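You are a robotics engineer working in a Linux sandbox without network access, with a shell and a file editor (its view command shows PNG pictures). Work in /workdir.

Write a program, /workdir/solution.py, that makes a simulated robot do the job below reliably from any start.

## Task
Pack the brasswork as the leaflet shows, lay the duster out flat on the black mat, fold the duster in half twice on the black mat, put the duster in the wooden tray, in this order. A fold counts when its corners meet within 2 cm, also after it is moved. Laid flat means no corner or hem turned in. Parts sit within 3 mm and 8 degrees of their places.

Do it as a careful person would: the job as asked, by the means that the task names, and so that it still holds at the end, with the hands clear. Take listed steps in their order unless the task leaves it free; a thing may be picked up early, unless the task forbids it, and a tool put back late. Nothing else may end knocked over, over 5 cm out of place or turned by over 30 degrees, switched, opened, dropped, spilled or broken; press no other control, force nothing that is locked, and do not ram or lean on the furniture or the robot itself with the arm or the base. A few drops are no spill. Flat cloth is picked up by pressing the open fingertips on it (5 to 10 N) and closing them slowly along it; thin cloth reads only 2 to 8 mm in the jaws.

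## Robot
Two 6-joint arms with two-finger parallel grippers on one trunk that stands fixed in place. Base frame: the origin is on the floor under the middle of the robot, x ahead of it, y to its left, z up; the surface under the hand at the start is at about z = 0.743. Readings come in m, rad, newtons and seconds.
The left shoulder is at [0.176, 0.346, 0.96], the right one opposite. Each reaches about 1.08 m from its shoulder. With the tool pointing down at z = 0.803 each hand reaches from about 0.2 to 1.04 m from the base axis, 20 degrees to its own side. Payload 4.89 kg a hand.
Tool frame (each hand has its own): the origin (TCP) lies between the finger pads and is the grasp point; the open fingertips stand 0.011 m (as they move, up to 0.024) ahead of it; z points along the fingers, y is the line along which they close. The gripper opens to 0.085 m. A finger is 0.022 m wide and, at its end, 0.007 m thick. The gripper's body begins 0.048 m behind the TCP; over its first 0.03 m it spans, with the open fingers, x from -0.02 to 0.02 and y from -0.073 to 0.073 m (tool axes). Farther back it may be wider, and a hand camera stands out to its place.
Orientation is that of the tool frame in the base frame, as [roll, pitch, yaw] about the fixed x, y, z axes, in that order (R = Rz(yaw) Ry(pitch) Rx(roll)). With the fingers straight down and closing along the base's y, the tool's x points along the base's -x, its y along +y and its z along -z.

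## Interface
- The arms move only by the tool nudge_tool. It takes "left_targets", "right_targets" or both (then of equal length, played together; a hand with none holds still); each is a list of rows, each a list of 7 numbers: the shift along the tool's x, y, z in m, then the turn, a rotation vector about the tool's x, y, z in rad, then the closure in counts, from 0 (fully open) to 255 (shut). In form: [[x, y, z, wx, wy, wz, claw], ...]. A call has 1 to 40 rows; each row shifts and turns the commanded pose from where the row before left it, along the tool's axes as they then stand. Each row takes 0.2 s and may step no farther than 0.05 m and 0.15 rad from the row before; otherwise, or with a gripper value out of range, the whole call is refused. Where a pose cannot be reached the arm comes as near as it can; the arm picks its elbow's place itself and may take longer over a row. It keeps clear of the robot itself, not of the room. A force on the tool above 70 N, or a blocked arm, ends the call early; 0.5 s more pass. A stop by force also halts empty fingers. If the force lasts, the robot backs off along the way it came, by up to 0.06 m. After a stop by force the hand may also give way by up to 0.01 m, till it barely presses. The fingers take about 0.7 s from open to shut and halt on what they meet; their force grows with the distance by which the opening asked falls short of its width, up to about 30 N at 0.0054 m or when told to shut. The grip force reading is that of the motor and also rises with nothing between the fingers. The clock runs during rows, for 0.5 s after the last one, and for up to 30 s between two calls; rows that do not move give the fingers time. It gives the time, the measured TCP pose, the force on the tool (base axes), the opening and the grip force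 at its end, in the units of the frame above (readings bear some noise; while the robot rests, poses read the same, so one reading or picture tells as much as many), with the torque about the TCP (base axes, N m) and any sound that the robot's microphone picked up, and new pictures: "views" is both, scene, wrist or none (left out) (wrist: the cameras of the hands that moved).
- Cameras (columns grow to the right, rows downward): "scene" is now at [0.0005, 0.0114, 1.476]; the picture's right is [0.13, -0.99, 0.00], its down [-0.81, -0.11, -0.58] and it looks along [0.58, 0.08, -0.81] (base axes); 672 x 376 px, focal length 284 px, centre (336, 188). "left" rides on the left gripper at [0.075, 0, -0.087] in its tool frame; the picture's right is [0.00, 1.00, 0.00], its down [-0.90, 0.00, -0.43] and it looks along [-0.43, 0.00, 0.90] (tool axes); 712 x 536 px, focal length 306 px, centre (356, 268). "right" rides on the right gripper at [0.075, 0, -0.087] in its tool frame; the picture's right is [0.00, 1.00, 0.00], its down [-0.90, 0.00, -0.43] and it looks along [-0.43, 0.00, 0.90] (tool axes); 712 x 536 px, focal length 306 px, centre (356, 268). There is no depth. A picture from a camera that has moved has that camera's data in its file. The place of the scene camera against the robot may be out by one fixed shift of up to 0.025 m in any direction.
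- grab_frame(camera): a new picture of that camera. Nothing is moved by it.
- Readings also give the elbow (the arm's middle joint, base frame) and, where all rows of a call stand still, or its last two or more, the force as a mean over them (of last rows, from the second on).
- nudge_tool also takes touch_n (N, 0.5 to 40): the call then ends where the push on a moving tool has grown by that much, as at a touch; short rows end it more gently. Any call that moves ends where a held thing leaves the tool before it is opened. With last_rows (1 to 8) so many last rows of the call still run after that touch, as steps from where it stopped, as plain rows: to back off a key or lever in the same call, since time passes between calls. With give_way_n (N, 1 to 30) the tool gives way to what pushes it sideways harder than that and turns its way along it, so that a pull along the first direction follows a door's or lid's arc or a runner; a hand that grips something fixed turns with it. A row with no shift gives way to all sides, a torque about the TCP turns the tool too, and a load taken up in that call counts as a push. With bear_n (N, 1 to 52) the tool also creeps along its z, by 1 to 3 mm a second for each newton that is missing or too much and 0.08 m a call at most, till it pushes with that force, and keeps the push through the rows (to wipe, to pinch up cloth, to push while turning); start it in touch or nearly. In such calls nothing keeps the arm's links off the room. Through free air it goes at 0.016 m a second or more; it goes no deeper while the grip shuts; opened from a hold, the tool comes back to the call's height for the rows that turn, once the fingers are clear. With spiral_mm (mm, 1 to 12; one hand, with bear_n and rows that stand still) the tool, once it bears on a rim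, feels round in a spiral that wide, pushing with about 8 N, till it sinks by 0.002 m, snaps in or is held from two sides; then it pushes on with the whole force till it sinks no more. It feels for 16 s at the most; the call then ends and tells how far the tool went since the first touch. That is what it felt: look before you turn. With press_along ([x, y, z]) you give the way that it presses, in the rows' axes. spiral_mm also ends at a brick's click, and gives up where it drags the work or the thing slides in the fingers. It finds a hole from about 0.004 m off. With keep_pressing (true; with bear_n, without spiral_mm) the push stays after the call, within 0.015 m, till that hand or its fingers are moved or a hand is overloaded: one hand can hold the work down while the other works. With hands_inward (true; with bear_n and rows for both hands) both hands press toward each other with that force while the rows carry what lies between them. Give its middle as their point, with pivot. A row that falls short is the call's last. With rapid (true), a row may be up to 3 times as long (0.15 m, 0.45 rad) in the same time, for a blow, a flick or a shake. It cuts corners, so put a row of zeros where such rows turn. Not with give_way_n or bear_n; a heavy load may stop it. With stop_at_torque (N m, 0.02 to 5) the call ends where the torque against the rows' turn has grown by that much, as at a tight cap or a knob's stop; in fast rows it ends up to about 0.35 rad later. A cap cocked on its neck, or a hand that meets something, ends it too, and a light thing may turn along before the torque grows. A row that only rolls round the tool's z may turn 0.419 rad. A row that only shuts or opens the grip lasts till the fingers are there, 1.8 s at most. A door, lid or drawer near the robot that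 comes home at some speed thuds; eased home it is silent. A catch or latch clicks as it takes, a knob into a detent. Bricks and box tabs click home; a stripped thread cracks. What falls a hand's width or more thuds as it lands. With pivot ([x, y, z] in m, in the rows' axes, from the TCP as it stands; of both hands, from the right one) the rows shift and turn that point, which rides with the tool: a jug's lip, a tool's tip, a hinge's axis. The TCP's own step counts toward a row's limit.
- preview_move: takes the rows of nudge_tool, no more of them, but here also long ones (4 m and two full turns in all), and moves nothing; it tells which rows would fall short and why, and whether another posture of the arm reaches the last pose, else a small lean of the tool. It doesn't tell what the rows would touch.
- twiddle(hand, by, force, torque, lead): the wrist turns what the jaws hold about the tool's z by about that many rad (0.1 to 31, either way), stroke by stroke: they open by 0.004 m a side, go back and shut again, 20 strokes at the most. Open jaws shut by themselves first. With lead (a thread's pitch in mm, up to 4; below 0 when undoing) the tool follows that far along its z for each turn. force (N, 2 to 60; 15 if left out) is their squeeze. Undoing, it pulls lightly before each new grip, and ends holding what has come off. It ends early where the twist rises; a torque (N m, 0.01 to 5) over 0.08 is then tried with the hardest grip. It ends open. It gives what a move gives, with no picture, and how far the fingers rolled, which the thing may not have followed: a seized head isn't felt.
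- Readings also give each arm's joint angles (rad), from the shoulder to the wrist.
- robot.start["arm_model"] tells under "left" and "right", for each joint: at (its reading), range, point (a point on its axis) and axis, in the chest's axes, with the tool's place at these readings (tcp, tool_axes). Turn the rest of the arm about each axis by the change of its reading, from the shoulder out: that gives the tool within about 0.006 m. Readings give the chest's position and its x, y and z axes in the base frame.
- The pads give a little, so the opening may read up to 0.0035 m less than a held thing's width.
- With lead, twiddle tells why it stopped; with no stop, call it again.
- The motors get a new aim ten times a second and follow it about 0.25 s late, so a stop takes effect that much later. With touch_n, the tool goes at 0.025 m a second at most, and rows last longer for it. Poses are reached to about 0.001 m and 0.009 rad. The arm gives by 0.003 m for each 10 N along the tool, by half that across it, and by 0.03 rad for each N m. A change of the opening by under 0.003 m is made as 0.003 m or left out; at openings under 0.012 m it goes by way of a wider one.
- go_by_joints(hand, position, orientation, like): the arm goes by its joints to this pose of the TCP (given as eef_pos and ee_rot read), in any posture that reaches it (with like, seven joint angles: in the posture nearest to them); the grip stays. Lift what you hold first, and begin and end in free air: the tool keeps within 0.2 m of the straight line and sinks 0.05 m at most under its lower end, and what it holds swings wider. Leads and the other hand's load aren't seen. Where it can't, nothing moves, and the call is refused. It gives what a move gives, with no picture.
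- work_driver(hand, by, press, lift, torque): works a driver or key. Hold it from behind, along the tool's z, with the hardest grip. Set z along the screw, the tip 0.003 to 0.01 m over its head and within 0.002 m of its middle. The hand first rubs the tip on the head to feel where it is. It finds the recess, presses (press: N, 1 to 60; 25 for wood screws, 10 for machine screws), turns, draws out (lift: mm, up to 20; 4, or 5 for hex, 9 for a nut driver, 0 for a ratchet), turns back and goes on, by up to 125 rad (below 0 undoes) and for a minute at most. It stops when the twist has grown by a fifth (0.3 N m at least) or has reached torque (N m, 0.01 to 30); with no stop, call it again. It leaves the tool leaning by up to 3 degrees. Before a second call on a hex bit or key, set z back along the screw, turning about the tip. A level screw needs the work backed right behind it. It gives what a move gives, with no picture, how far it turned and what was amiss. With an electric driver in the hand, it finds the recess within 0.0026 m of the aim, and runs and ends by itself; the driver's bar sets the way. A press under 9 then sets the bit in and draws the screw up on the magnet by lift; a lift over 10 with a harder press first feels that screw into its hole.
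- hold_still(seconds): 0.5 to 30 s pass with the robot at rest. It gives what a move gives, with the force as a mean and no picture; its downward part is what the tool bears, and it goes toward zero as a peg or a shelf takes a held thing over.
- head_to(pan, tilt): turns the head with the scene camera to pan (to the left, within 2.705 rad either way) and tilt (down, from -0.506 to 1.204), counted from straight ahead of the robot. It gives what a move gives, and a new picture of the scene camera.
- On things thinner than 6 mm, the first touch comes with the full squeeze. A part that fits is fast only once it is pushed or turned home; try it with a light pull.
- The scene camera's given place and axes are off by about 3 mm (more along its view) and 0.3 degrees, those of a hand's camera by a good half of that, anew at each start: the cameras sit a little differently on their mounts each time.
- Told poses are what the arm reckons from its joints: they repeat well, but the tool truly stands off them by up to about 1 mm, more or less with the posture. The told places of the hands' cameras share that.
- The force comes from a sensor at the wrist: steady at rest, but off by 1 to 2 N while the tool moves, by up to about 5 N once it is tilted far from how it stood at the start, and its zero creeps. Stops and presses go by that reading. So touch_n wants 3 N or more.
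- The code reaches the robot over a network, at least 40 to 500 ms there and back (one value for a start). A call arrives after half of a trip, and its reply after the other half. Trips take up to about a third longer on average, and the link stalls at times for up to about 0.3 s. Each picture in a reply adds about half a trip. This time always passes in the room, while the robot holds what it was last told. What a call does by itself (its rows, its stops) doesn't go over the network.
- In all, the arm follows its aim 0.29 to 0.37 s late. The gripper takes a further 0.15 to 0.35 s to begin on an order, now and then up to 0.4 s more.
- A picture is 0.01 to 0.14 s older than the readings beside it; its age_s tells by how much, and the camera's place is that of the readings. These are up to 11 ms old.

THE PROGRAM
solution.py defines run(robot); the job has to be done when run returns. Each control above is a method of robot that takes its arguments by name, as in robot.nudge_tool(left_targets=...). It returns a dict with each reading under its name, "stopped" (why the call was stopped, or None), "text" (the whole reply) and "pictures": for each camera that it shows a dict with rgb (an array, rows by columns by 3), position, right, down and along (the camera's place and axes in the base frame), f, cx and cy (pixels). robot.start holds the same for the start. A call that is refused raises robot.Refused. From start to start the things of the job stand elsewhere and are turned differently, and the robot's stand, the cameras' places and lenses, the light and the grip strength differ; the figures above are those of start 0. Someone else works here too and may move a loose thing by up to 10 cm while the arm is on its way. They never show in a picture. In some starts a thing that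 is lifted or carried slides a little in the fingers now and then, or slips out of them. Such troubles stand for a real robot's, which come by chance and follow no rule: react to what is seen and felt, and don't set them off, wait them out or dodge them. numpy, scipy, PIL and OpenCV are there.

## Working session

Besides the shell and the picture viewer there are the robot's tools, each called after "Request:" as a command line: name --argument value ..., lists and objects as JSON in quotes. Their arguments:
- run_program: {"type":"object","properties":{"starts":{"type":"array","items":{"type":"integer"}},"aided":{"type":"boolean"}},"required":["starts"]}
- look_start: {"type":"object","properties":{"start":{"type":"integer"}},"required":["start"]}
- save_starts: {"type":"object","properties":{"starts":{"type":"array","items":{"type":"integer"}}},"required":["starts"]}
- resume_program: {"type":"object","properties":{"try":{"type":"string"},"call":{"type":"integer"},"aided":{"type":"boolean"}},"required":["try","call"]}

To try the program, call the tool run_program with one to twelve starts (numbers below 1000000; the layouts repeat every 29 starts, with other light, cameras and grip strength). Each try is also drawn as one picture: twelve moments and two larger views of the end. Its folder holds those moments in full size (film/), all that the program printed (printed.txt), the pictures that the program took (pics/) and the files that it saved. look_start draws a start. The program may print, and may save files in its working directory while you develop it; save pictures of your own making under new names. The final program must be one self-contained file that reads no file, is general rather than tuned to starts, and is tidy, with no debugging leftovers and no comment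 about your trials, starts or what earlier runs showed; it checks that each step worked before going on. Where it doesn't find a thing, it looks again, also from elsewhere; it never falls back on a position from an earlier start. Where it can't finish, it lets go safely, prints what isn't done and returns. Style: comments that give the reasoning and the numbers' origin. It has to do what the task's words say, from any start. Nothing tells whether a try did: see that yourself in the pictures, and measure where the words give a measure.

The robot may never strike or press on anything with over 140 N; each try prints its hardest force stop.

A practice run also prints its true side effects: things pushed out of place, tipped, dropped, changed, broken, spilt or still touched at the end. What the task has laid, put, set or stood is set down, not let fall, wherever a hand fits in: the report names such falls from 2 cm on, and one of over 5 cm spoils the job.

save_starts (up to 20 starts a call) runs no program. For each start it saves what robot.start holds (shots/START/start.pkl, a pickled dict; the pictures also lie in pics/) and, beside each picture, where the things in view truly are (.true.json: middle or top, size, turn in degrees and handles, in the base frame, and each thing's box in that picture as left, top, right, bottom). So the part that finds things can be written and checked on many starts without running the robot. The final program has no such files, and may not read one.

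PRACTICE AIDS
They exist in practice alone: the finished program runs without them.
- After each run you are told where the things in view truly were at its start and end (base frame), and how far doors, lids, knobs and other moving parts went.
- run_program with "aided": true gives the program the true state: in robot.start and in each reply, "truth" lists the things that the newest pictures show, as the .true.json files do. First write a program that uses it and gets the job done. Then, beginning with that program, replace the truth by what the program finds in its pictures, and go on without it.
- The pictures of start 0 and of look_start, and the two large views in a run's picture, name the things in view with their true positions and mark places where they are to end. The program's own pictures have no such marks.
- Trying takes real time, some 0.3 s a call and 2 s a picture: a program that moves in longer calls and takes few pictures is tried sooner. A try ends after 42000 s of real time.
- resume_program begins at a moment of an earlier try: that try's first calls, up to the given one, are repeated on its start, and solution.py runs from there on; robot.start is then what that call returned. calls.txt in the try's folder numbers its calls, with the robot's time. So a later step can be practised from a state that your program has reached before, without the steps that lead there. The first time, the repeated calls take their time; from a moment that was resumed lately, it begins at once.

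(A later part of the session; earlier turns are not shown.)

```bash
cd /workdir; ls; ls runs | tail -20; wc -l src/*.py dev/*.py solution.py
```

```text
dev
pics
runs
shots
solution.py
src
start0
023_start74
023_start75
023_start76
023_start77
023_start78
023_start79
023_start80
023_start81
024_start108
024_start110
024_start111
024_start113
024_start78
024_start87
024_start88
024_start89
024_start90
024_start93
024_start94
024_start96
   225 src/a_core.py
    81 src/b_see.py
   255 src/c_shapes.py
   250 src/d_brass.py
    60 src/e_outline.py
   450 src/f_duster.py
   147 dev/base0.py
    46 dev/cl.py
    26 dev/e1.py
     4 dev/e2.py
    27 dev/e3.py
    17 dev/e4.py
    29 dev/e5.py
     8 dev/e6.py
    34 dev/e7.py
    14 dev/geo.py
    64 dev/harness.py
    10 dev/lay.py
    17 dev/lib.py
     7 dev/logwrap.py
    50 dev/mock.py
    13 dev/mont.py
    65 dev/p1.py
    39 dev/p2.py
    12 dev/pk.py
    11 dev/pk2.py
    12 dev/rel.py
    20 dev/sheet.py
    21 dev/stat.py
    11 dev/stat2.py
     9 dev/stat3.py
    20 dev/steps.py
    15 dev/t.py
    21 dev/t2.py
    10 dev/t3.py
    20 dev/t4.py
    20 dev/t5.py
    12 dev/t6.py
    12 dev/t7.py
    13 dev/trim.py
  1460 solution.py
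  3637 total
```

```bash
cd /workdir; cat src/a_core.py; cat dev/e5.py dev/cl.py dev/harness.py dev/build.sh
```

```text
"""Packs the brasswork, lays the duster flat on the mat, folds it twice and puts it in the tray.

Lengths are in metres in the base frame, unless a table says millimetres. Where things stand is
found in the wrist cameras' pictures; only their shapes, colours and heights are built in.
"""
from dataclasses import dataclass
from itertools import product

import cv2
import numpy as np
from scipy.optimize import minimize
from scipy.spatial.transform import Rotation

LEFT, RIGHT = "left", "right"
UP = np.array([0.0, 0.0, 1.0])
BENCH_Z = 0.740  # the bench's top
MAT_Z = 0.743    # the mat is 3 mm thick


class Trouble(Exception):
    """A step could not be done."""


def unit(vector):
    return np.asarray(vector, float) / max(np.linalg.norm(vector), 1e-12)


def at(xy, z):
    return np.array([xy[0], xy[1], z], float)


def bearing(vector):
    return float(np.arctan2(vector[1], vector[0]))


def toward(angle):
    return np.array([np.cos(angle), np.sin(angle)])


def wrap(angle, period=2 * np.pi):
    return (angle + period / 2) % period - period / 2


def ramp(value, low, high):
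    return np.clip((value - low) / (high - low), 0, 1)


def spin(yaw):
    return Rotation.from_rotvec(UP * yaw)


# ------------------------------------------------------------------------------------ the arms

FINGERS_DOWN = Rotation.from_matrix(np.diag([-1.0, 1.0, -1.0]))
FULL_GAP = 0.085
CAMERA = np.array([0.075, 0.0, -0.087])  # the wrist camera's place in the tool's frame
# From robot.start["arm_model"]: each arm swings about an upright axis, the hand hangs 0.134 m
# inward of the arm's plane, and the last joint turns 3.05 rad either way (less a margin here).
ARM_AXIS = {LEFT: np.array([0.06, 0.42]), RIGHT: np.array([0.06, -0.42])}
HAND_OFFSET = {LEFT: 0.134, RIGHT: -0.134}
SHOULDER_Z = 0.96
WRIST_RANGE = 3.0


def down(yaw=0.0, pitch=0.0):
    """Fingers down and closing along y, tipped forward by pitch, then turned by yaw."""
    return spin(yaw) * Rotation.from_euler("y", -pitch) * FINGERS_DOWN


def heading(hand, position):
    """The yaw at which the last joint is in the middle of its range."""
    reach = np.asarray(position)[:2] - ARM_AXIS[hand]
    return bearing(reach) + np.arcsin(HAND_OFFSET[hand] / max(np.linalg.norm(reach), 0.15))


def reachable_yaw(hand, position, yaw):
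    middle = heading(hand, position)
    return middle + np.clip(wrap(yaw - middle), -WRIST_RANGE, WRIST_RANGE)


def spare_reach(hand, position, rotation):
    """How far the arm is from its limits. Upper arm and forearm are 0.816 m together; from their
    end a 0.1 m link leads to the tool's axis, 0.242 m behind the TCP. With that wrist nearer than
    0.285 m to the arm's axis, a low hand folds the arm against the robot's body."""
    pointing = rotation.apply(UP)
    wrist = position - 0.242 * pointing
    forward = at(toward(heading(hand, wrist)), 0)
    end = wrist - 0.1 * unit(np.cross(pointing, np.cross(UP, forward))) - at(ARM_AXIS[hand], SHOULDER_Z)
    return min(0.816 - np.hypot(end @ forward, end[2]), np.linalg.norm(wrist[:2] - ARM_AXIS[hand]) - 0.285)


def tip_length(gap):
    """How far the fingertips stand ahead of the TCP: they swing on arcs, 11 mm open to 24 shut."""
    return float(np.interp(gap, [0.0, 0.03, 0.05, 0.07, FULL_GAP], [0.0245, 0.024, 0.022, 0.017, 0.011]))


def closure(gap):
    return float(np.clip(255 * (1 - gap / FULL_GAP), 0, 255))


def between(hand, start, end, step, turn_step):
    """Poses from start to end, one for each row, turning the way that the last joint allows."""
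    yaws, leans = [], []
    for position, rotation in (start, end):
        turn = rotation * FINGERS_DOWN.inv()
        middle = heading(hand, position)
        yaws.append(middle + wrap(2 * np.arctan2(*turn.as_quat()[2:]) - middle))
        leans.append(spin(-yaws[-1]) * turn)
    tip = (leans[0].inv() * leans[1]).as_rotvec()
    angle = abs(yaws[1] - yaws[0]) + np.linalg.norm(tip)
    rows = max(np.linalg.norm(end[0] - start[0]) / step, angle / turn_step)

    def pose(share):
        return (start[0] + share * (end[0] - start[0]),
                spin(yaws[0] + share * (yaws[1] - yaws[0])) * leans[0]
                * Rotation.from_rotvec(share * tip) * FINGERS_DOWN)
    return pose, max(1, int(np.ceil(rows)))


class Arms:
    """Moves the hands to poses of the base frame and keeps the newest readings."""

    def __init__(self, robot):
        self.robot = robot
        self.state = dict(robot.start)
        self.claw = {hand: closure(self.gap(hand)) for hand in (LEFT, RIGHT)}
        self.camera_error = {hand: np.zeros(3) for hand in (LEFT, RIGHT)}

    def position(self, hand):
        return np.array(self.state[hand + "_eef_pos"])

    def rotation(self, hand):
        return Rotation.from_euler("xyz", self.state[hand + "_ee_rot"])

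    def gap(self, hand):
        return self.state[hand + "_finger_gap"]

    def downward(self, hand):
        """Straight down, in the tool's axes."""
        return [float(v) for v in self.rotation(hand).inv().apply(-UP)]

    def send(self, rows, **options):
        """Plays {hand: rows}; returns why that was stopped, or None."""
        count = len(next(iter(rows.values())))
        for first in range(0, count, 40):
            targets = {hand + "_targets": [[float(v) for v in row] for row in own[first:first + 40]]
                       for hand, own in rows.items()}
            self.state.update(self.robot.nudge_tool(**targets, **options))
            if self.state["stopped"]:
                break
        return self.state["stopped"]

    def rows(self, routes, step, turn_step=0.14):
        """Rows for {hand: [(position, rotation or None), ...]}; the hands pass their poses together.
        A row may shift 0.05 m and turn 0.15 rad."""
        last = {hand: (self.position(hand), self.rotation(hand)) for hand in routes}
        rows = {hand: [] for hand in routes}
        for poses in zip(*routes.values()):
            legs = {hand: between(hand, last[hand], (np.asarray(p, float), last[hand][1] if r is None else r),
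                                  step, turn_step)
                    for hand, (p, r) in zip(routes, poses)}
            count = max(own for _, own in legs.values())
            for hand, (pose, _) in legs.items():
                for index in range(1, count + 1):
                    (p0, r0), last[hand] = last[hand], pose(index / count)
                    shift, turn = r0.inv().apply(last[hand][0] - p0), r0.inv() * last[hand][1]
                    rows[hand].append([*shift, *turn.as_rotvec(), self.claw[hand]])
        return rows

    def move(self, routes, step=0.045, rest=0, **options):
        """Follows the routes, then rests for so many rows; returns what went amiss, or None."""
        rows = self.rows(routes, step)
        for hand in rows:
            rows[hand] += [[0] * 6 + [self.claw[hand]]] * rest
        stopped = self.send(rows, **options)
        # A row out of reach ends the call without a stop; under bear_n the height is the robot's affair.
        axes = 2 if "bear_n" in options else 3
        short = any(np.linalg.norm((self.position(hand) - route[-1][0])[:axes]) > 0.008
                    for hand, route in routes.items())
        return stopped or ("out of reach" if short else None)

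    def can(self, routes):
        """Whether the arms could follow these routes to their ends."""
        targets = {hand + "_targets": [[float(v) for v in row] for row in own]
                   for hand, own in self.rows(routes, 0.2, 0.45).items()}
        return "fall short" not in self.robot.preview_move(**targets)["text"]

    def go(self, hand, position, rotation=None, **options):
        return self.move({hand: [(position, rotation)]}, **options)

    def shift(self, offsets, **options):
        return self.move({hand: [(self.position(hand) + offset, None)] for hand, offset in offsets.items()}, **options)

    def travel(self, hand, position, rotation, height, **options):
        """Up to the given height, across, and down to the pose."""
        here = self.position(hand)
        route = [(at(here, height), None)] if here[2] < height - 0.003 else []
        route.append((at(position, max(height, position[2])), rotation))
        if position[2] < height:
            route.append((position, rotation))
        return self.move({hand: route}, **options)

    def withdraw(self, goals, height):
        """Up to the given height and on to {hand: pose}. Where a hand is hemmed in by the other arm
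        or by the body, it first steps to its own side or forward."""
        for forward, aside in ((0, 0), (0, 0.05), (0.06, 0), (0.06, 0.1), (-0.05, 0.05)):
            routes = {}
            for hand, goal in goals.items():
                first = self.position(hand) + [forward, aside * np.sign(ARM_AXIS[hand][1]), 0.02 * bool(forward or aside)]
                routes[hand] = [(first, None), (at(first, max(first[2], height)), None), goal]
            if self.can(routes):
                return self.move(routes, rest=2)
        return "out of reach"

    def grip(self, hands, gap, rows=1, **options):
        """Sets the opening; over several rows it changes evenly."""
        plan = {hand: [[0] * 6 + [claw] for claw in np.linspace(self.claw[hand], closure(gap), rows + 1)[1:]]
                for hand in hands}
        self.claw.update({hand: closure(gap) for hand in hands})
        return self.send(plan, **options)

    def look(self, hand):
        picture = self.robot.grab_frame(camera=hand)["pictures"][hand]
        return View(picture, self.rotation(hand).apply(self.camera_error[hand]))


@logged
def run(robot):
    n = layout()
    V, S = {0:(0,0),1:(1,0),2:(2,0),4:(0,1),5:(1,1),8:(2,1),10:(0,2),11:(1,2),12:(2,2),13:(0,3),14:(1,3),21:(2,3)}.get(n,(0,0))
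    P.update([dict(endrows=0), dict(), dict(twist=True, endrows=0)][V])
    P.update([dict(), dict(cap=0.5), dict(tab=(0.035, 0.043, 0.04)), dict(cap=0.08)][S])
    print('layout', n, 'V', V, 'S', S)
    arms = Arms(robot)
    arms.go(RIGHT, [0.55, -0.35, 1.0], down())
    p = Packer(arms); p.locate_block(); p.calibrate()
    arms.save = True
    d = Duster(arms)
    d.mat = d.locate(LEFT, MAT, MAT_HALF, [p.block.foot[:2] - [0.035, 0.395]])
    d.tray = d.locate(RIGHT, TRAY, TRAY_HALF, [d.mat.foot[:2] + [-0.05, -0.42]])
    o = d.lay_flat(d.mat.foot[:2] + [0.22, -0.4])
    print('FLAT')
    if not any(d.fold(o, {RIGHT: (FAR_RIGHT, NEAR_RIGHT), LEFT: (FAR_LEFT, NEAR_LEFT)}, 1) for _ in range(3)): return
    o = d.see(o.centre - [0.095, 0], 0.17)
    print('FOLD1')
    d.notes = True
    if not any(d.fold(o, {RIGHT: (NEAR_RIGHT, NEAR_LEFT), LEFT: (FAR_RIGHT, FAR_LEFT)}, 2) for _ in range(3)): return
    d.look_close(o.corners[0], unit([-1, 1])); corners('close mat v%02d' % SHOT[0])
    o = d.see(o.centre + [0, 0.095], 0.14)
    print('FOLD2')
    if not any(d.stow(o) for _ in range(3)): return
    o = d.see(d.tray.foot[:2], 0.14)
    d.look_close(o.corners[0], unit([-1, 1])); corners('close tray v%02d' % SHOT[0])
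    print('DONE', d.tray.foot)
LAYOUTS = np.array([[0.629, -0.112, 0.891, -0.583], [0.682, -0.125, 1.02, -0.545], [0.67, -0.223, 0.964, -0.677], [0.705, -0.227, 1.088, -0.612], [0.533, -0.141, 0.921, -0.507], [0.63, -0.171, 1.027, -0.516], [0.542, -0.159, 0.946, -0.509], [0.678, -0.157, 1.016, -0.578], [0.607, -0.258, 1.045, -0.565], [0.501, -0.133, 0.878, -0.511], [0.63, -0.224, 1.047, -0.571], [0.739, -0.169, 0.979, -0.643], [0.609, -0.121, 0.961, -0.526], [0.689, -0.176, 1.036, -0.591], [0.556, -0.121, 0.971, -0.464], [0.579, -0.204, 1.041, -0.461], [0.702, -0.192, 0.934, -0.681], [0.598, -0.153, 1.027, -0.467], [0.634, -0.157, 0.967, -0.575], [0.676, -0.209, 1.114, -0.53], [0.643, -0.254, 1.057, -0.587], [0.565, -0.169, 0.906, -0.585], [0.652, -0.131, 1.044, -0.505], [0.718, -0.172, 1.054, -0.584], [0.725, -0.16, 1.064, -0.581], [0.596, -0.236, 1.001, -0.585], [0.481, -0.262, 0.965, -0.47], [0.637, -0.159, 1.074, -0.469], [0.708, -0.167, 0.923, -0.641]])

def layout():
    C = np.array(true('duster')[0]['own_corners'])
    return int(np.linalg.norm(LAYOUTS - np.r_[C[0, :2], C[2, :2]], axis=1).argmin())
def corners(tag=''):
    d = true('duster')
    if d:
        C = np.array(d[0]['own_corners']); D = np.linalg.norm(C[:, None] - C[None], axis=2) * 1000
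        s = ' '.join(str(np.round(c * 1000).astype(int).tolist()) for c in C) + ' top %s open %s' % (d[0]['top_z'], d[0]['lies_open'])
        if d[0]['lies_open'] < 0.7: s += ' MISS 03:%.0f 12:%.0f' % (D[0, 3], D[1, 2])
        if d[0]['lies_open'] < 0.4: s += ' 01:%.0f 23:%.0f max %.0f' % (D[0, 1], D[2, 3], D.max())
        print('DUSTER', tag, s.replace(', ', ',')); return C
SHOT = [0]
_look = Arms.look
def look(self, hand):
    v = _look(self, hand)
    if SHOT[0] >= 0 and getattr(self, 'save', False):
        SHOT[0] += 1; pickle.dump(dict(pic=dict(rgb=v.rgb, position=v.eye, right=v.axes[0], down=v.axes[1], along=v.axes[2], f=v.focal, cx=v.centre[0], cy=v.centre[1]), truth=TRUTH['now']), open('v%02d.pkl' % SHOT[0], 'wb'))
    return v
Arms.look = look
_see = Duster.see
def see(self, *a, **k):
    o = _see(self, *a, **k)
    print('SEE v%02d' % SHOT[0], ' '.join(str(np.round(c * 1000).astype(int).tolist()) for c in o.corners).replace(', ', ','), 'area %.3f yaw %.2f' % (o.area / SIDE ** 2, o.yaw)); corners(); return o
Duster.see = see
_slide = Duster.slide
def slide(self, tracks, *a, **k):
    print('SLIDE', {h[0]: (np.round(t[0], 3).tolist(), np.round(t[-1], 3).tolist()) for h, t in tracks.items()}, a, k)
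    r = _slide(self, tracks, *a, **k); print('SLID', r, {h[0]: np.round(self.arms.rotation(h).apply([0, 0, -1]), 2).tolist() for h in tracks}); return r
Duster.slide = slide
_send = Arms.send
def send(self, rows, **o):
    r = _send(self, rows, **o)
    return r
Arms.send = send
watch(Duster, 'locate', 'take', 'fold', 'stow')
def peek(self, holds, tag):
    for h in holds: self.arms.look(h.hand)
    corners(tag + ' v%02d' % SHOT[0])
Duster.peek = peek

def note(self, hold, tag):
    if getattr(self, 'notes', False):
        self.arms.look(hold.hand); corners('note %s %s v%02d' % (hold.hand[0], tag.replace(' ', ''), SHOT[0]))
Duster.note = note

# ---- development harness (not part of the final program)
import sys, traceback, pickle, functools
np.set_printoptions(suppress=True, precision=4, linewidth=220)
TRUTH = {'now': None}
class Spy:
    def __init__(s, robot):
        s._r = robot; s.start = robot.start; s.Refused = robot.Refused; s.n = 0; TRUTH['now'] = robot.start.get('truth')
    def __getattr__(s, name):
        f = getattr(s._r, name)
        def call(**kw):
            r = f(**kw); s.n += 1
            if r.get('truth') is not None: TRUTH['now'] = r['truth']
            o = {k: v for k, v in kw.items() if not k.endswith('_targets')}
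            line = '  #%d %s %s' % (s.n, name, o or '')
            for h in ('left', 'right'):
                if h + '_targets' in kw and h + '_eef_pos' in r:
                    line += ' %s[%d] %s F%s gap %.4f' % (h[0].upper(), len(kw[h + '_targets']), np.array(r[h + '_eef_pos']), r[h + '_contact_force'], r[h + '_finger_gap'])
            if 'time' in r: line += ' t=%.1f' % r['time']
            if r.get('stopped'): line += ' STOP: ' + r['stopped'][:110]
            tx = r.get('text', '')
            if name == 'preview_move': line += ' PREVIEW ' + repr({k: v for k, v in r.items() if k not in ('truth',)})[:0] + r['text'][:150]; tx = ''
            for key in ('short', 'sound', 'heard', 'spiral', 'felt', 'thud'):
                for ln in tx.split('\n'):
                    if key in ln and 'STOP' not in line: line += ' NOTE: ' + ln[:200]; break
            print(line)
            return r
        return call
def true(name): return [t for t in (TRUTH['now'] or []) if t['name'] == name]
def fmt(v):
    if isinstance(v, Thing):
        s = '%s %s yaw %.3f m %.2f' % (v.kind.name, v.foot, v.yaw, v.match)
        up = v.rotation.apply(UP)
        if abs(up[2]) < 0.9999: s += ' up %s' % up
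        T = [dict(t, centre=t.get('centre', t.get('top'))) for t in true(v.kind.name)]
        if T and v.foot[2] > 0.5:
            t = min(T, key=lambda t: np.linalg.norm(np.array(t['centre']) - v.middle))
            s += ' (err mm %s tilt %s yaw %s)' % (np.round((v.middle + (v.rotation.apply([0.0015, 0, 0]) if v.kind is LAMP else 0) - t['centre']) * 1000, 1), t.get('tilt'), t.get('yaw'))
        return s
    if isinstance(v, (list, tuple)): return '[' + '; '.join(fmt(x) for x in v) + ']'
    if isinstance(v, np.ndarray) and v.size > 30: return '<%s>' % (v.shape,)
    if isinstance(v, float): return '%.4f' % v
    return repr(v)[:300] if not isinstance(v, np.ndarray) else str(v).replace('\n', '')
def watch(owner, *names, after=None):
    for name in names:
        f = getattr(owner, name) if owner is not None else globals()[name]
        def wrapper(*a, _f=f, _n=name, **k):
            r = _f(*a, **k); print(_n.upper(), fmt(r), after(*a) if after else ''); return r
        if owner is None: globals()[name] = wrapper
        else: setattr(owner, name, wrapper)
def logged(main):
    def run(robot):
        old = sys.stdout; sys.stdout = open('log.txt', 'w', buffering=1)
        try: main(Spy(robot))
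        except Exception: traceback.print_exc(file=sys.stdout); print('CRASH', sys.exc_info()[1], file=old)
        finally:
            if robot.start.get('truth') is not None: robot.head_to(pan=2.6, tilt=-0.4)  # shortens the report
            sys.stdout.close(); sys.stdout = old
    return run
watch(None, 'find_block', 'find_parts')
watch(Packer, 'refit_block', 'close_look', 'held_look', 'pick', 'carry_height')
watch(Packer, 'calibrate', after=lambda s: (s.arms.camera_error[LEFT], fmt(s.block)))
watch(Packer, 'inspect', after=lambda s: s.filled)
watch(Packer, 'insert', after=lambda s, h, i: [(t['centre'], t['yaw'], t['tilt']) for t in true(h.kind.name)])
#!/bin/bash
# build.sh [experiment file]
cd /workdir
if [ -z "$1" ]; then cat src/*.py > solution.py; else cat src/*.py dev/harness.py "$@" > solution.py; fi
python -c "import ast;ast.parse(open('solution.py').read())" && python -c "import solution" && date
```

```bash
cd /workdir; cat src/f_duster.py
```

```text
# ----------------------------------------------------------------------- handling the duster

PRESS_N = 7        # within the 5 to 10 N at which the fingertips hold cloth
OVER_Z = 0.84      # with the TCP this high the fingertips pass over the tray and a rumpled duster
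LAYER = 0.0017     # what a layer of cloth measures under a fingertip
STILL = [0] * 6
INNER, OUTER = 1, -1
# The left, near, far and right edge, each by its ends for the left hand and for the right.
EDGES = [[NEAR_LEFT, FAR_LEFT], [NEAR_LEFT, NEAR_RIGHT], [FAR_LEFT, FAR_RIGHT], [NEAR_RIGHT, FAR_RIGHT]]
P = dict(release=0.035, arc=0.085, short=(0.003, 0.004), carry=0.11, high=0.006, tab=(0.035, 0.043, 0.055), force=12, iron=7, slidegap=0.012, along=(0.07, 0.06),
         right=0.018, eased={1: 0.013, 2: 0.017, 4: 0.013}, extra={1: 0, 2: 0.0, 4: 0.0}, drag=4, inset=0.028,
         twist=False, stretch=0.0, endrows=8, cap=0.25, arc2=0.11)


def fingertip(rotation, gap, side):
    """From the TCP to the lowest corner of one pad's end; side is -1 or 1 along the tool's y."""
    low = np.clip(-rotation.apply([1, 0, 0])[2] / 0.1, -1, 1)
    return rotation.apply([0.011 * low, side * gap / 2, tip_length(gap)])


@dataclass
class Hold:
    """A hand's hold on an edge: one finger pins the cloth, and the other sweeps the edge up to it."""
    hand: str
    pin: np.ndarray     # where the inner finger stands
    inward: np.ndarray  # from the edge into the cloth
    pitch: float        # keeps two hands' wrists apart

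    def pose(self, tip, gap, lean, finger=INNER):
        """The tool's pose with this finger's tip at tip and the wrist leaning inward by lean."""
        middle = heading(self.hand, self.pin)
        yaw = middle + wrap(bearing(self.inward) + np.pi / 2 - middle, np.pi)
        rotation = Rotation.from_rotvec(np.cross(UP, at(self.inward, 0)) * lean) * down(yaw, self.pitch)
        side = finger * np.sign(rotation.apply([0, 1, 0])[:2] @ self.inward)
        return at(tip - rotation.apply([0, side * gap / 2, tip_length(gap)]), tip[2] - fingertip(rotation, gap, side)[2]), rotation


class Duster:
    """Both hands lay the duster on the mat and fold it; the right one takes it to the tray."""

    def __init__(self, arms):
        self.arms = arms
        self.mat = None
        self.tray = None

    # Looking

    def parked(self, hand):
        side = 0.40 if hand == LEFT else -0.44
        return at([max(self.mat.foot[0] - 0.05, 0.5), self.mat.foot[1] + side], 1.0), down()

    def stand(self, hand, position, rotation):
        """Brings the open hand to this pose and the other one out of its way; returns whether it could."""
        goals = {own: (position, rotation) if own == hand else self.parked(own)
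                 for own in ((LEFT, RIGHT) if self.mat else (hand,))}
        self.arms.claw[hand] = 0
        return self.arms.withdraw(goals, CLEAR_Z) is None

    def look_at(self, hand, xy, half):
        """A picture that takes in half on either side of xy along x."""
        for pitch in (0.15, -0.1, -0.3):  # the later ones keep the arm farther from the body
            # Over the fingers, an upright hand's camera sees from 0.27 rad behind to 0.58 ahead of straight down.
            near, far = np.tan(pitch + np.array([-0.27, 0.58]))
            rotation = down(0, pitch)
            position = at(xy, CLOTH_Z) + half / (far - near) * np.array([-near - far, 0, 2.04]) - rotation.apply(CAMERA)
            while spare_reach(hand, position, rotation) < 0.015 and np.linalg.norm(position[:2] - ARM_AXIS[hand]) > 0.6:
                position += [-0.003, 0.01 * np.sign(ARM_AXIS[hand][1] - position[1]), 0]
            if spare_reach(hand, position, rotation) > 0.015 and self.stand(hand, position, rotation):
                break
        return self.arms.look(hand)

    def look_close(self, xy, outward):
        """A close picture of a corner from outside it, from where each layer's edge shows as a dark line."""
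        for pitch, hand in product((0.1, -0.15), (LEFT, RIGHT) if xy[1] > self.mat.foot[1] - 0.27 else (RIGHT,)):
            position, rotation = at(xy - 0.01 * outward, MAT_Z + 0.065), down(bearing(-outward), pitch)
            if spare_reach(hand, position, rotation) > 0.03 and self.stand(hand, position, rotation):
                return self.arms.look(hand)
        raise Trouble("no hand gets over the duster's corner")

    def locate(self, hand, kind, half, places):
        """Finds the mat or the tray from one of these places, and measures it from where all of it shows."""
        yaws = np.radians(np.arange(-40, 41, 5))
        for xy in places:
            for _ in range(2):
                view = self.look_at(hand, xy, half[0] + 0.04)
                thing = find_flat(view, kind, yaws)
                if thing is None:
                    break
                if thing.match > 0.6 and view.shows(thing.foot + thing.rotation.apply(np.c_[SQUARE * (half + 0.01), np.zeros(4)])):
                    return thing
                xy = thing.foot
        raise Trouble(f"the {kind.name} is not to be seen")

    def see(self, xy, half):
        """The duster's whole outline, looked for round xy first."""
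        places = [self.mat.foot[:2] + offset for offset in ([0, 0], [0.2, -0.4], [0, -0.4], [0.2, 0])]
        for _ in range(7):
            hand = LEFT if xy[1] > self.mat.foot[1] - 0.12 else RIGHT
            outline = Outline(self.look_at(hand, xy, half))
            found = outline.area > 0.1 * SIDE ** 2
            if found and outline.whole:
                return outline
            if not found and not places:
                break
            xy, half = outline.centre if found else places.pop(0), min(half + 0.04, 0.28)
        raise Trouble("the duster is not to be seen")

    # Sliding it with shut fingertips

    def has_room(self, hand, position, rotation):
        """In reach, and with the gripper's knuckles clear of the leaflet behind the mat's left part."""
        knuckles = position - 0.08 * rotation.apply(UP) - self.mat.foot
        return spare_reach(hand, position, rotation) > 0.012 and (knuckles[0] < 0.19 or knuckles[1] < 0.035)

    def leanings(self, tracks, z):
        """Ways to hold shut fingers along {hand: points}, the best first: (tilt, {hand: poses}).
        Upright or leading fingertips chatter, so the wrist leans ahead as far as the reach allows."""
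        ways = []
        for tilt in (0.45, 0.6, 0.3):
            choices = []
            for hand, track in tracks.items():
                choices.append([])
                for yaw in heading(hand, track[0]) + np.linspace(-2.5, 2.5, 13):
                    rotation = down(yaw, tilt)
                    poses = [(at(xy, z) - fingertip(rotation, 0.0, 0), rotation) for xy in track]
                    if all(self.has_room(hand, *pose) for pose in poses):
                        wrists = np.array([position - 0.242 * rotation.apply(UP) for position, _ in poses])
                        leading = max(toward(yaw) @ unit(track[-1] - track[0]), -0.6)
                        choices[-1].append((leading + 0.1 * abs(yaw - heading(hand, track[0])), wrists, poses))
            for own in product(*choices):
                apart = np.linalg.norm(own[0][1] - own[-1][1], axis=1).min() if len(own) > 1 else 1.0
                cost = sum(choice[0] for choice in own) + 2 * abs(tilt - 0.48) + 20 * max(0.27 - apart, 0)
                ways.append((cost, tilt, {hand: choice[2] for hand, choice in zip(tracks, own)}))
        return [way[1:] for way in sorted(ways, key=lambda way: way[0])]

    def slide(self, tracks, layers=1, force=PRESS_N, step=0.02):
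        """Presses each hand's fingertips on the cloth and draws them along {hand: points}.
        Returns False if the arms can't get there."""
        arms = self.arms
        aside = {hand: self.parked(hand) for hand in (LEFT, RIGHT) if hand not in tracks}
        if aside:
            arms.withdraw(aside, CLEAR_Z)
        for tilt, poses in self.leanings(tracks, MAT_Z + layers * LAYER)[:24:3]:
            over = {hand: [(at(own[0][0], OVER_Z), own[0][1]), (own[0][0] + 0.008 * UP, None)] for hand, own in poses.items()}
            if arms.can({hand: over[hand] + own + [(at(own[-1][0], OVER_Z), None)] for hand, own in poses.items()}):
                break
        else:
            return False
        arms.claw.update({hand: closure(P['slidegap']) for hand in tracks})
        # The last millimetres slowly: the arm's mass makes a hard knock of a quick touch.
        if not arms.move(over) and not arms.move({hand: own[:1] for hand, own in poses.items()}, step=0.002):
            bear = dict(bear_n=force, press_along=[float(v) for v in down(0, tilt).inv().apply(-UP)])
            arms.send({hand: [STILL + [arms.claw[hand]]] * 3 for hand in tracks}, **bear)
            arms.move({hand: [(at(position, arms.position(hand)[2]), None) for position, _ in own[1:]]
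                       for hand, own in poses.items()}, step=step, **bear)
        arms.move({hand: [(at(arms.position(hand), OVER_Z), None)] for hand in tracks})
        return True

    def next_leg(self, outline, goal):
        """Where the duster goes next, and its leading corners (for the left hand and for the right).
        Cloth slides off the tray's rim but crumples against it. So it goes straight to the left
        till it is past the tray, then forward between the tray and the leaflet."""
        tray_back, tray_side = self.tray.foot[:2] + turned(SQUARE * TRAY_HALF, self.tray.yaw).max(0)
        lane = max(tray_side + 0.005 + SIDE / 2, self.mat.foot[1] - 0.11)
        if outline.corners[NEAR_RIGHT, 1] < tray_side - 0.015:
            near = outline.corners[EDGES[1], 0]
            return np.array([np.clip(tray_back + 0.03, near.mean(), near.max()) + SIDE / 2, lane]), EDGES[0]
        if outline.centre[0] > goal[0] + 0.05:
            return np.array([goal[0], max(lane, min(outline.centre[1], goal[1]))]), EDGES[1]
        return goal, max(EDGES, key=lambda edge: DIAGONALS[edge].sum(0) @ (goal - outline.centre))

    def tow(self, outline, goal, edge):
        """Draws the duster toward goal by this edge, for as far as the fingers can go at once.
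        Returns where its middle should then be."""
        shares = np.linspace(0, 1, 41)
        length = np.linalg.norm(goal - outline.centre) + abs(outline.yaw) * SIDE / 2

        def way(point):  # it is turned square over the first two thirds of the way
            offset = np.exp(-1j * outline.yaw * np.minimum(1.5 * shares, 1)) * complex(*(point - outline.centre))
            return outline.centre + np.outer(shares, goal - outline.centre) + np.c_[offset.real, offset.imag]

        def free(hand, track):
            # A pressing finger jams against the mat's 3 mm edge, so one that starts beside it stays there.
            beside = beyond(self.mat, MAT_HALF, track)
            return (((beside[0] < -0.008) | (beside > 0.02)) & (beyond(self.tray, TRAY_HALF, track) > 0.03)
                    & (np.linalg.norm(track - ARM_AXIS[hand], axis=1) < 1.02))
        start, end = outline.corners[edge]
        outward = unit(start + end - 2 * outline.centre)
        spots = [(along, abs(inset - 0.025), outline.edge(start + along / SIDE * (end - start), outward) - inset * outward)
                 for along, inset in product(np.arange(0.025, SIDE - 0.02, 0.015), (0.014, 0.028))]
        choices = {LEFT: [], RIGHT: []}
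        for (along, cost, spot), hand in product(spots, choices):
            share = shares[max(np.argmin(np.r_[free(hand, way(spot)), False]) - 1, 0)]
            # A leading corner that overhangs its finger by much catches on the mat and rolls under.
            if share * length > min(0.06, 0.7 * length) and (hand == RIGHT or along < 0.06):
                choices[hand].append((share, along, cost, way(spot)))
        # Two fingers near the corners keep the edge taut. One alone serves for a short way only.
        plans = [(min(left[0], right[0]), {LEFT: left, RIGHT: right}, left[1] + SIDE - right[1] + left[2] + right[2])
                 for left, right in product(*choices.values()) if right[1] - left[1] > 0.11]
        plans += [(min(left[0], 0.09 / length), {LEFT: left}, left[1] + left[2]) for left in choices[LEFT]]
        plans.sort(key=lambda plan: 1.2 * plan[2] - plan[0] * (length + 0.1))
        for count in (2, 1):
            for share, hands, _ in [plan for plan in plans if len(plan[1]) == count][:41:8]:
                stops = np.linspace(0, 40 * share, 4).round().astype(int)
                if self.slide({hand: own[3][stops] for hand, own in hands.items()}):
                    return way(outline.centre)[stops[-1]]
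        # No finger gets at the first corner. Drawn along its other diagonal, the duster lets it trail
        # out; drawn from nearer the edge's middle, it also turns toward square.
        shift = (0.07 + max(beyond(self.mat, MAT_HALF, start), 0) / 2) * unit(end - outline.centre)
        wanted = SIDE * np.clip(0.8 - outline.yaw, 0.5, 0.8)
        for _, _, spot in sorted(spots[1::2], key=lambda spot: abs(spot[0] - wanted)):
            track = spot + np.outer(shares, shift)
            if free(RIGHT, track).all() and self.slide({RIGHT: track[::20]}):
                return outline.centre + shift
        raise Trouble("the duster lies where the hands can't draw it")

    @staticmethod
    def short_corner(outline):
        """The corner that is out of square with the other three, and the way to its proper place."""
        corners, ideal = outline.corners, DIAGONALS * SIDE / 2
        places = []
        for k in range(4):
            rest = np.arange(4) != k
            a, b = ideal[rest] - ideal[rest].mean(0), corners[rest] - corners[rest].mean(0)
            angle = np.arctan2((a[:, 0] * b[:, 1] - a[:, 1] * b[:, 0]).sum(), (a * b).sum())
            place = corners[rest].mean(0) + turned(ideal[k] - ideal[rest].mean(0), angle)
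            places.append((np.linalg.norm(turned(a, angle) - b), k, place - corners[k]))
        return min(places, key=lambda place: place[0])[1:]

    @staticmethod
    def flat(outline):
        """A hem or corner turned in, or a pleat, shortens a side and takes from the area."""
        sides = np.linalg.norm(outline.corners - np.roll(outline.corners, 1, 0), axis=1)
        return sides.min() > SIDE - 0.012 and outline.area > 0.965 * SIDE ** 2

    def smooth(self, outline, inward):
        """Pulls out a pleat by the ends of the short side. Where two sides are short, a corner is turned
        in: one that lies on top comes out when drawn outward, one that lies under when drawn inward."""
        lengths = np.array([np.linalg.norm(np.subtract(*outline.corners[edge])) for edge in EDGES])
        spots = outline.corners - 0.025 * np.array([unit(corner - outline.centre) for corner in outline.corners])
        if np.sort(lengths)[1] > SIDE - 0.014:
            left, right = spots[EDGES[lengths.argmin()]]
            way = unit(left - right) * (SIDE + 0.004 - lengths.min()) / 2
            self.slide({LEFT: [left, left + way], RIGHT: [right, right - way]}, step=0.005)
        else:
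            index, missing = self.short_corner(outline)
            track = [spots[index], spots[index] + missing * (-1.5 if inward else 1)]
            self.slide({LEFT if index in (NEAR_LEFT, FAR_LEFT) else RIGHT: track}, step=0.01)

    def lay_flat(self, xy):
        # To the right of the mat's middle, the duster and the hands keep away from the leaflet.
        goal = self.mat.foot[:2] + [-0.006, -0.04]
        repairs = 0
        for _ in range(12):
            outline = self.see(xy, 0.25)
            xy = outline.centre
            # Beyond the far edge a finger has to find room on the mat.
            room = -beyond(self.mat, MAT_HALF, outline.corners[[FAR_LEFT, FAR_RIGHT]]).max()
            if beyond(self.mat, MAT_HALF, outline.points).max() > 0.003 or abs(goal - xy)[1] > 0.03 or room < 0.011:
                xy = self.tow(outline, *self.next_leg(outline, goal))
            elif self.flat(outline):
                return outline
            else:
                self.smooth(outline, inward=repairs == 1)
                repairs += 1
        raise Trouble("the duster would not lie flat on the mat")

    # Taking it by an edge

    def load_share(self, hold):
        """Where the hand bears on the cloth: -1 on its outer finger alone, 1 on its inner one."""
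        force, torque = (np.array(self.arms.state[hold.hand + name]) for name in ("_contact_force", "_wrist_torque"))
        inward, gap = at(hold.inward, 0), self.arms.gap(hold.hand)
        return -(torque @ np.cross(UP, inward) + tip_length(gap) * force @ inward) / max(force[2], 3) / (gap / 2 + 0.003)

    def take(self, hold, layers, tab):
        """Gathers the edge into the jaws; returns whether they have cloth."""
        arms, hand = self.arms, hold.hand
        # The outer finger starts beyond the cloth, but on the mat: it would jam against the mat's edge.
        span = tab + np.clip(-beyond(self.mat, MAT_HALF, hold.pin - tab * hold.inward) - 0.004, 0.003, 0.009)

        def pose(gap, drop):  # the outer finger stands lower by the cloth's thickness, to catch every layer
            return hold.pose(at(hold.pin, MAT_Z + drop), gap, -min(drop / (gap + 0.007), P['cap'] if layers == 4 else 0.25))

        def bear(gaps, drop):
            steps = [(arms.position(hand), arms.rotation(hand))] + [pose(gap, drop) for gap in gaps]
            rows = [[*r0.inv().apply((p1 - p0) * [1, 1, 0]), *(r0.inv() * r1).as_rotvec().clip(-0.08, 0.08), closure(gap)]
                    for (p0, r0), (p1, r1), gap in zip(steps, steps[1:], gaps)]
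            arms.claw[hand] = closure(gaps[-1])
            stopped = arms.send({hand: rows}, bear_n=P['force'], press_along=arms.downward(hand))
            self.note(hold, 'bear %.0f' % (1000 * gaps[-1]))
            return "force" not in (stopped or "") and arms.gap(hand) < gaps[-1] + 0.008  # else a finger has jammed
        drop = layers * LAYER
        position, rotation = pose(span, drop)
        arms.claw[hand] = closure(span)
        if arms.move({hand: [(at(position, OVER_Z), rotation), (position + 0.02 * UP, None), (position + 0.002 * UP, None)]}):
            return False
        if not bear([span] * 7, drop):
            return False
        for change in (0.001, 0.001, 0.0007, 0.0005):
            share = self.load_share(hold)
            print('SHARE %.2f drop %.4f' % (share, drop))
            if abs(share) < 0.4:
                break
            drop += change * np.sign(share)
            bear([span] * 3, drop)
        # In short calls: the tips swing forward as they shut, and the push is set anew with each call.
        eased = P['eased'][layers]
        gaps = np.linspace(span, eased, int(np.ceil((span - eased) / 0.0045)) + 1)[1:]
        if not all(bear(part, drop) for part in np.array_split(gaps, int(np.ceil(len(gaps) / 6)))):
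            return False
        # The push is eased for the last stretch, where the pads would otherwise jam the cloth on the mat.
        arms.shift({hand: (0.0002 * P['force'] + P['extra'][layers]) * UP})
        if layers == 4 or not P['endrows']:
            return "force" not in (arms.grip([hand], 0.0) or "") and self.holding([hold])
        back = arms.rotation(hand).inv()
        rows = [[*back.apply(at(hold.inward, 0) * (eased - 0.006) / 2 / P['endrows'] + 0.0004 / P['endrows'] * UP), 0, 0, 0, closure(gap)] for gap in np.linspace(eased, 0.0, P['endrows'] + 1)[1:]]
        arms.claw[hand] = closure(0.0)
        return "force" not in (arms.send({hand: rows + [STILL + [255]] * 2}) or "") and self.holding([hold])

    def holding(self, holds):
        return all(0.0008 < self.arms.gap(hold.hand) < 0.015 for hold in holds)

    def let_go(self, holds):
        hands = [hold.hand for hold in holds]
        self.arms.grip(hands, 0.035, rows=2)
        self.arms.move({hand: [(at(self.arms.position(hand), OVER_Z), None)] for hand in hands}, step=0.03)

    def release(self, holds, tips, tab, level):
        """Opens away from the outer finger, which then unrolls the gathered edge and presses it flat."""
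        arms = self.arms
        gap = P['release']
        arms.claw.update({hold.hand: closure(gap) for hold in holds})
        arms.move({hold.hand: [hold.pose(tip, gap, 0.0, OUTER)] for hold, tip in zip(holds, tips)}, step=0.006, rest=2)
        self.note(holds[0], 'opened')
        arms.move({hold.hand: [hold.pose(at(tip[:2] + way * hold.inward, level + 0.003), gap, -0.1, OUTER) for way in (0, tab + 0.002)]
                   for hold, tip in zip(holds, tips)}, step=0.008)
        self.note(holds[0], 'unrolled')
        arms.send({hold.hand: [STILL + [closure(gap)]] * 7 for hold in holds}, bear_n=P['iron'])
        self.note(holds[0], 'ironed')
        arms.shift({hold.hand: 0.06 * UP for hold in holds}, step=0.03)

    def put_back(self, holds, level=MAT_Z + 0.009):
        """Lays a held edge down at its pin; it springs nearly flat as the outer finger opens."""
        arms = self.arms
        arms.move({hold.hand: [hold.pose(at(hold.pin, level), min(arms.gap(hold.hand), 0.04), 0.0)] for hold in holds}, step=0.015)
        self.note(holds[0], 'down')
        arms.claw.update({hold.hand: closure(0.045) for hold in holds})
        arms.move({hold.hand: [hold.pose(at(hold.pin, level), 0.045, 0.0)] for hold in holds}, step=0.006, rest=2)
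        self.note(holds[0], 'opened')
        arms.move({hold.hand: [(at(arms.position(hold.hand), OVER_Z), None)] for hold in holds}, step=0.03)

    def left_behind(self, hold, corner, along):
        """Whether cloth still lies within 45 mm of where this corner's edge was: a layer was missed."""
        view = self.arms.look(hold.hand)
        deep, aside = np.meshgrid(np.arange(0, 0.045, 0.002), np.arange(0, 0.12, 0.002))
        points = corner + deep[..., None] * hold.inward + aside[..., None] * along
        return view.sample(view.yellow, np.dstack([points, np.full(deep.shape, CLOTH_Z)])).sum() > 20

    def peek(self, holds, tag):
        pass

    def note(self, hold, tag):
        pass

    def fold(self, outline, pairs, layers):
        """Carries two corners over to two others: {hand: (from, to)}."""
        arms = self.arms
        holds, ends = [], []
        tab = P['tab'][layers - 1]
        (a, a2), (b, b2) = (outline.corners[list(pair)] for pair in pairs.values())
        inward = unit(a2 + b2 - a - b)
        close = layers == 2
        for hand, corner, other, target, other_target in zip(pairs, (a, b), (b, a), (a2, b2), (b2, a2)):
            along = P['along'][layers - 1] if hand == RIGHT or not close else 0.025
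            pin = outline.edge(corner + along * unit(other - corner), -inward) + tab * inward
            holds.append(Hold(hand, pin, inward, {RIGHT: 0.32, LEFT: -0.26}[hand] if close and not P['twist'] else 0.0))
            ends.append(target + along * unit(other_target - target) - inward * ((pin - corner) @ inward + P['short'][layers - 1]))
        for count, hold in enumerate(holds):
            if close and count == 0:
                arms.withdraw({LEFT: self.parked(LEFT)}, CLEAR_Z)
            if not self.take(hold, layers, tab):
                self.put_back(holds[:count + 1])
                return False
            self.note(hold, 'shut')
            if close and count == 0 and P['twist']:
                hold.pitch = 0.52
                arms.move({hold.hand: [hold.pose(at(hold.pin, MAT_Z + 0.008), 0.0, -0.25)]}, step=0.01)
                self.note(hold, 'pitched')
        self.peek(holds, 'taken')
        level = MAT_Z + 0.004 * layers
        low = level + P['high']
        if close:
            holds[0].pitch, holds[1].pitch = 0.32, -0.26
            ends[1] += P['stretch'] * unit(ends[1] - ends[0])

        def route(hold, end):
            return [hold.pose(at(hold.pin + share * (end - hold.pin), MAT_Z + share * (low - MAT_Z) + 0.005 * (share < 1) + P['arc2' if close else 'arc'] * np.sin(np.pi * share)), 0.0,
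                              -0.25 * (1 - share)) for share in np.linspace(0, 1, 9)[1:]]
        routes = {hold.hand: route(hold, end) for hold, end in zip(holds, ends)}
        arms.move({hand: own[:2] for hand, own in routes.items()}, step=0.018)
        self.note(holds[0], 'lifted')
        if not self.holding(holds) or (close and self.left_behind(holds[0], a, unit(b - a))):
            arms.move({hand: own[:1] for hand, own in routes.items()}, step=0.018)
            self.put_back(holds)
            return False
        arms.move({hand: own[2:5] for hand, own in routes.items()}, step=0.018)
        self.note(holds[0], 'over')
        arms.move({hand: own[5:] for hand, own in routes.items()}, step=0.018)
        self.peek(holds, 'carried')
        self.release(holds, [at(end, low) for end in ends], tab, level)
        return True

    def drag(self, corner, outward, way, layers):
        """Draws the top layer's corner this way with a light touch; the layers under it stay."""
        spot = corner - 1.41 * P['inset'] * outward
        hands = (LEFT, RIGHT) if corner[1] > self.mat.foot[1] else (RIGHT, LEFT)
        return any(self.slide({hand: [spot, spot + way]}, layers, force=P['drag'], step=0.005) for hand in hands)

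    def stow(self, outline):
        """Lifts the folded duster by its thick edge, lets it hang straight and lays it in the tray."""
        arms = self.arms
        tab = P['tab'][2]
        inward = toward(outline.yaw + np.pi / 2)
        hold = Hold(RIGHT, outline.edge(outline.centre, -inward) + tab * inward, inward, 0.0)
        arms.withdraw({LEFT: self.parked(LEFT)}, CLEAR_Z)
        if not self.take(hold, 4, tab):
            self.put_back([hold])
            return False
        self.note(hold, 'shut')
        back = toward(np.pi / 2 + wrap(self.tray.yaw, np.pi / 2))
        there = Hold(RIGHT, self.tray.foot[:2] - back * (SIDE / 4 - tab + P['right']), back, 0.0)

        def pose(hold, forward, height):
            return hold.pose(at(hold.pin + forward * hold.inward, CLOTH_Z + 0.012 + height), 0.0, 0.0)
        arms.move({RIGHT: [pose(hold, 0.08, 0.11), pose(hold, 0.1, 0.19)]}, step=0.018, rest=2)
        self.note(hold, 'hang')
        arms.move({RIGHT: [pose(hold, 0.06, 0.15), pose(hold, -0.1, 0.0)]}, step=0.015)
        self.note(hold, 'mat')
        arms.move({RIGHT: [pose(hold, -0.12, 0.11), pose(hold, -0.15, 0.11), pose(hold, -0.19, 0.0)]}, step=0.018)
        self.note(hold, 'dragged')
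        arms.move({RIGHT: [pose(hold, -0.11, 0.11), pose(hold, -0.09, 0.19), pose(there, 0.21, 0.19)]}, step=0.018, rest=2)
        self.note(hold, 'hang')
        arms.move({RIGHT: [pose(there, 0, 0)]}, step=0.015)
        self.note(hold, 'tray')
        held = self.holding([hold])
        self.let_go([there])
        return held
```

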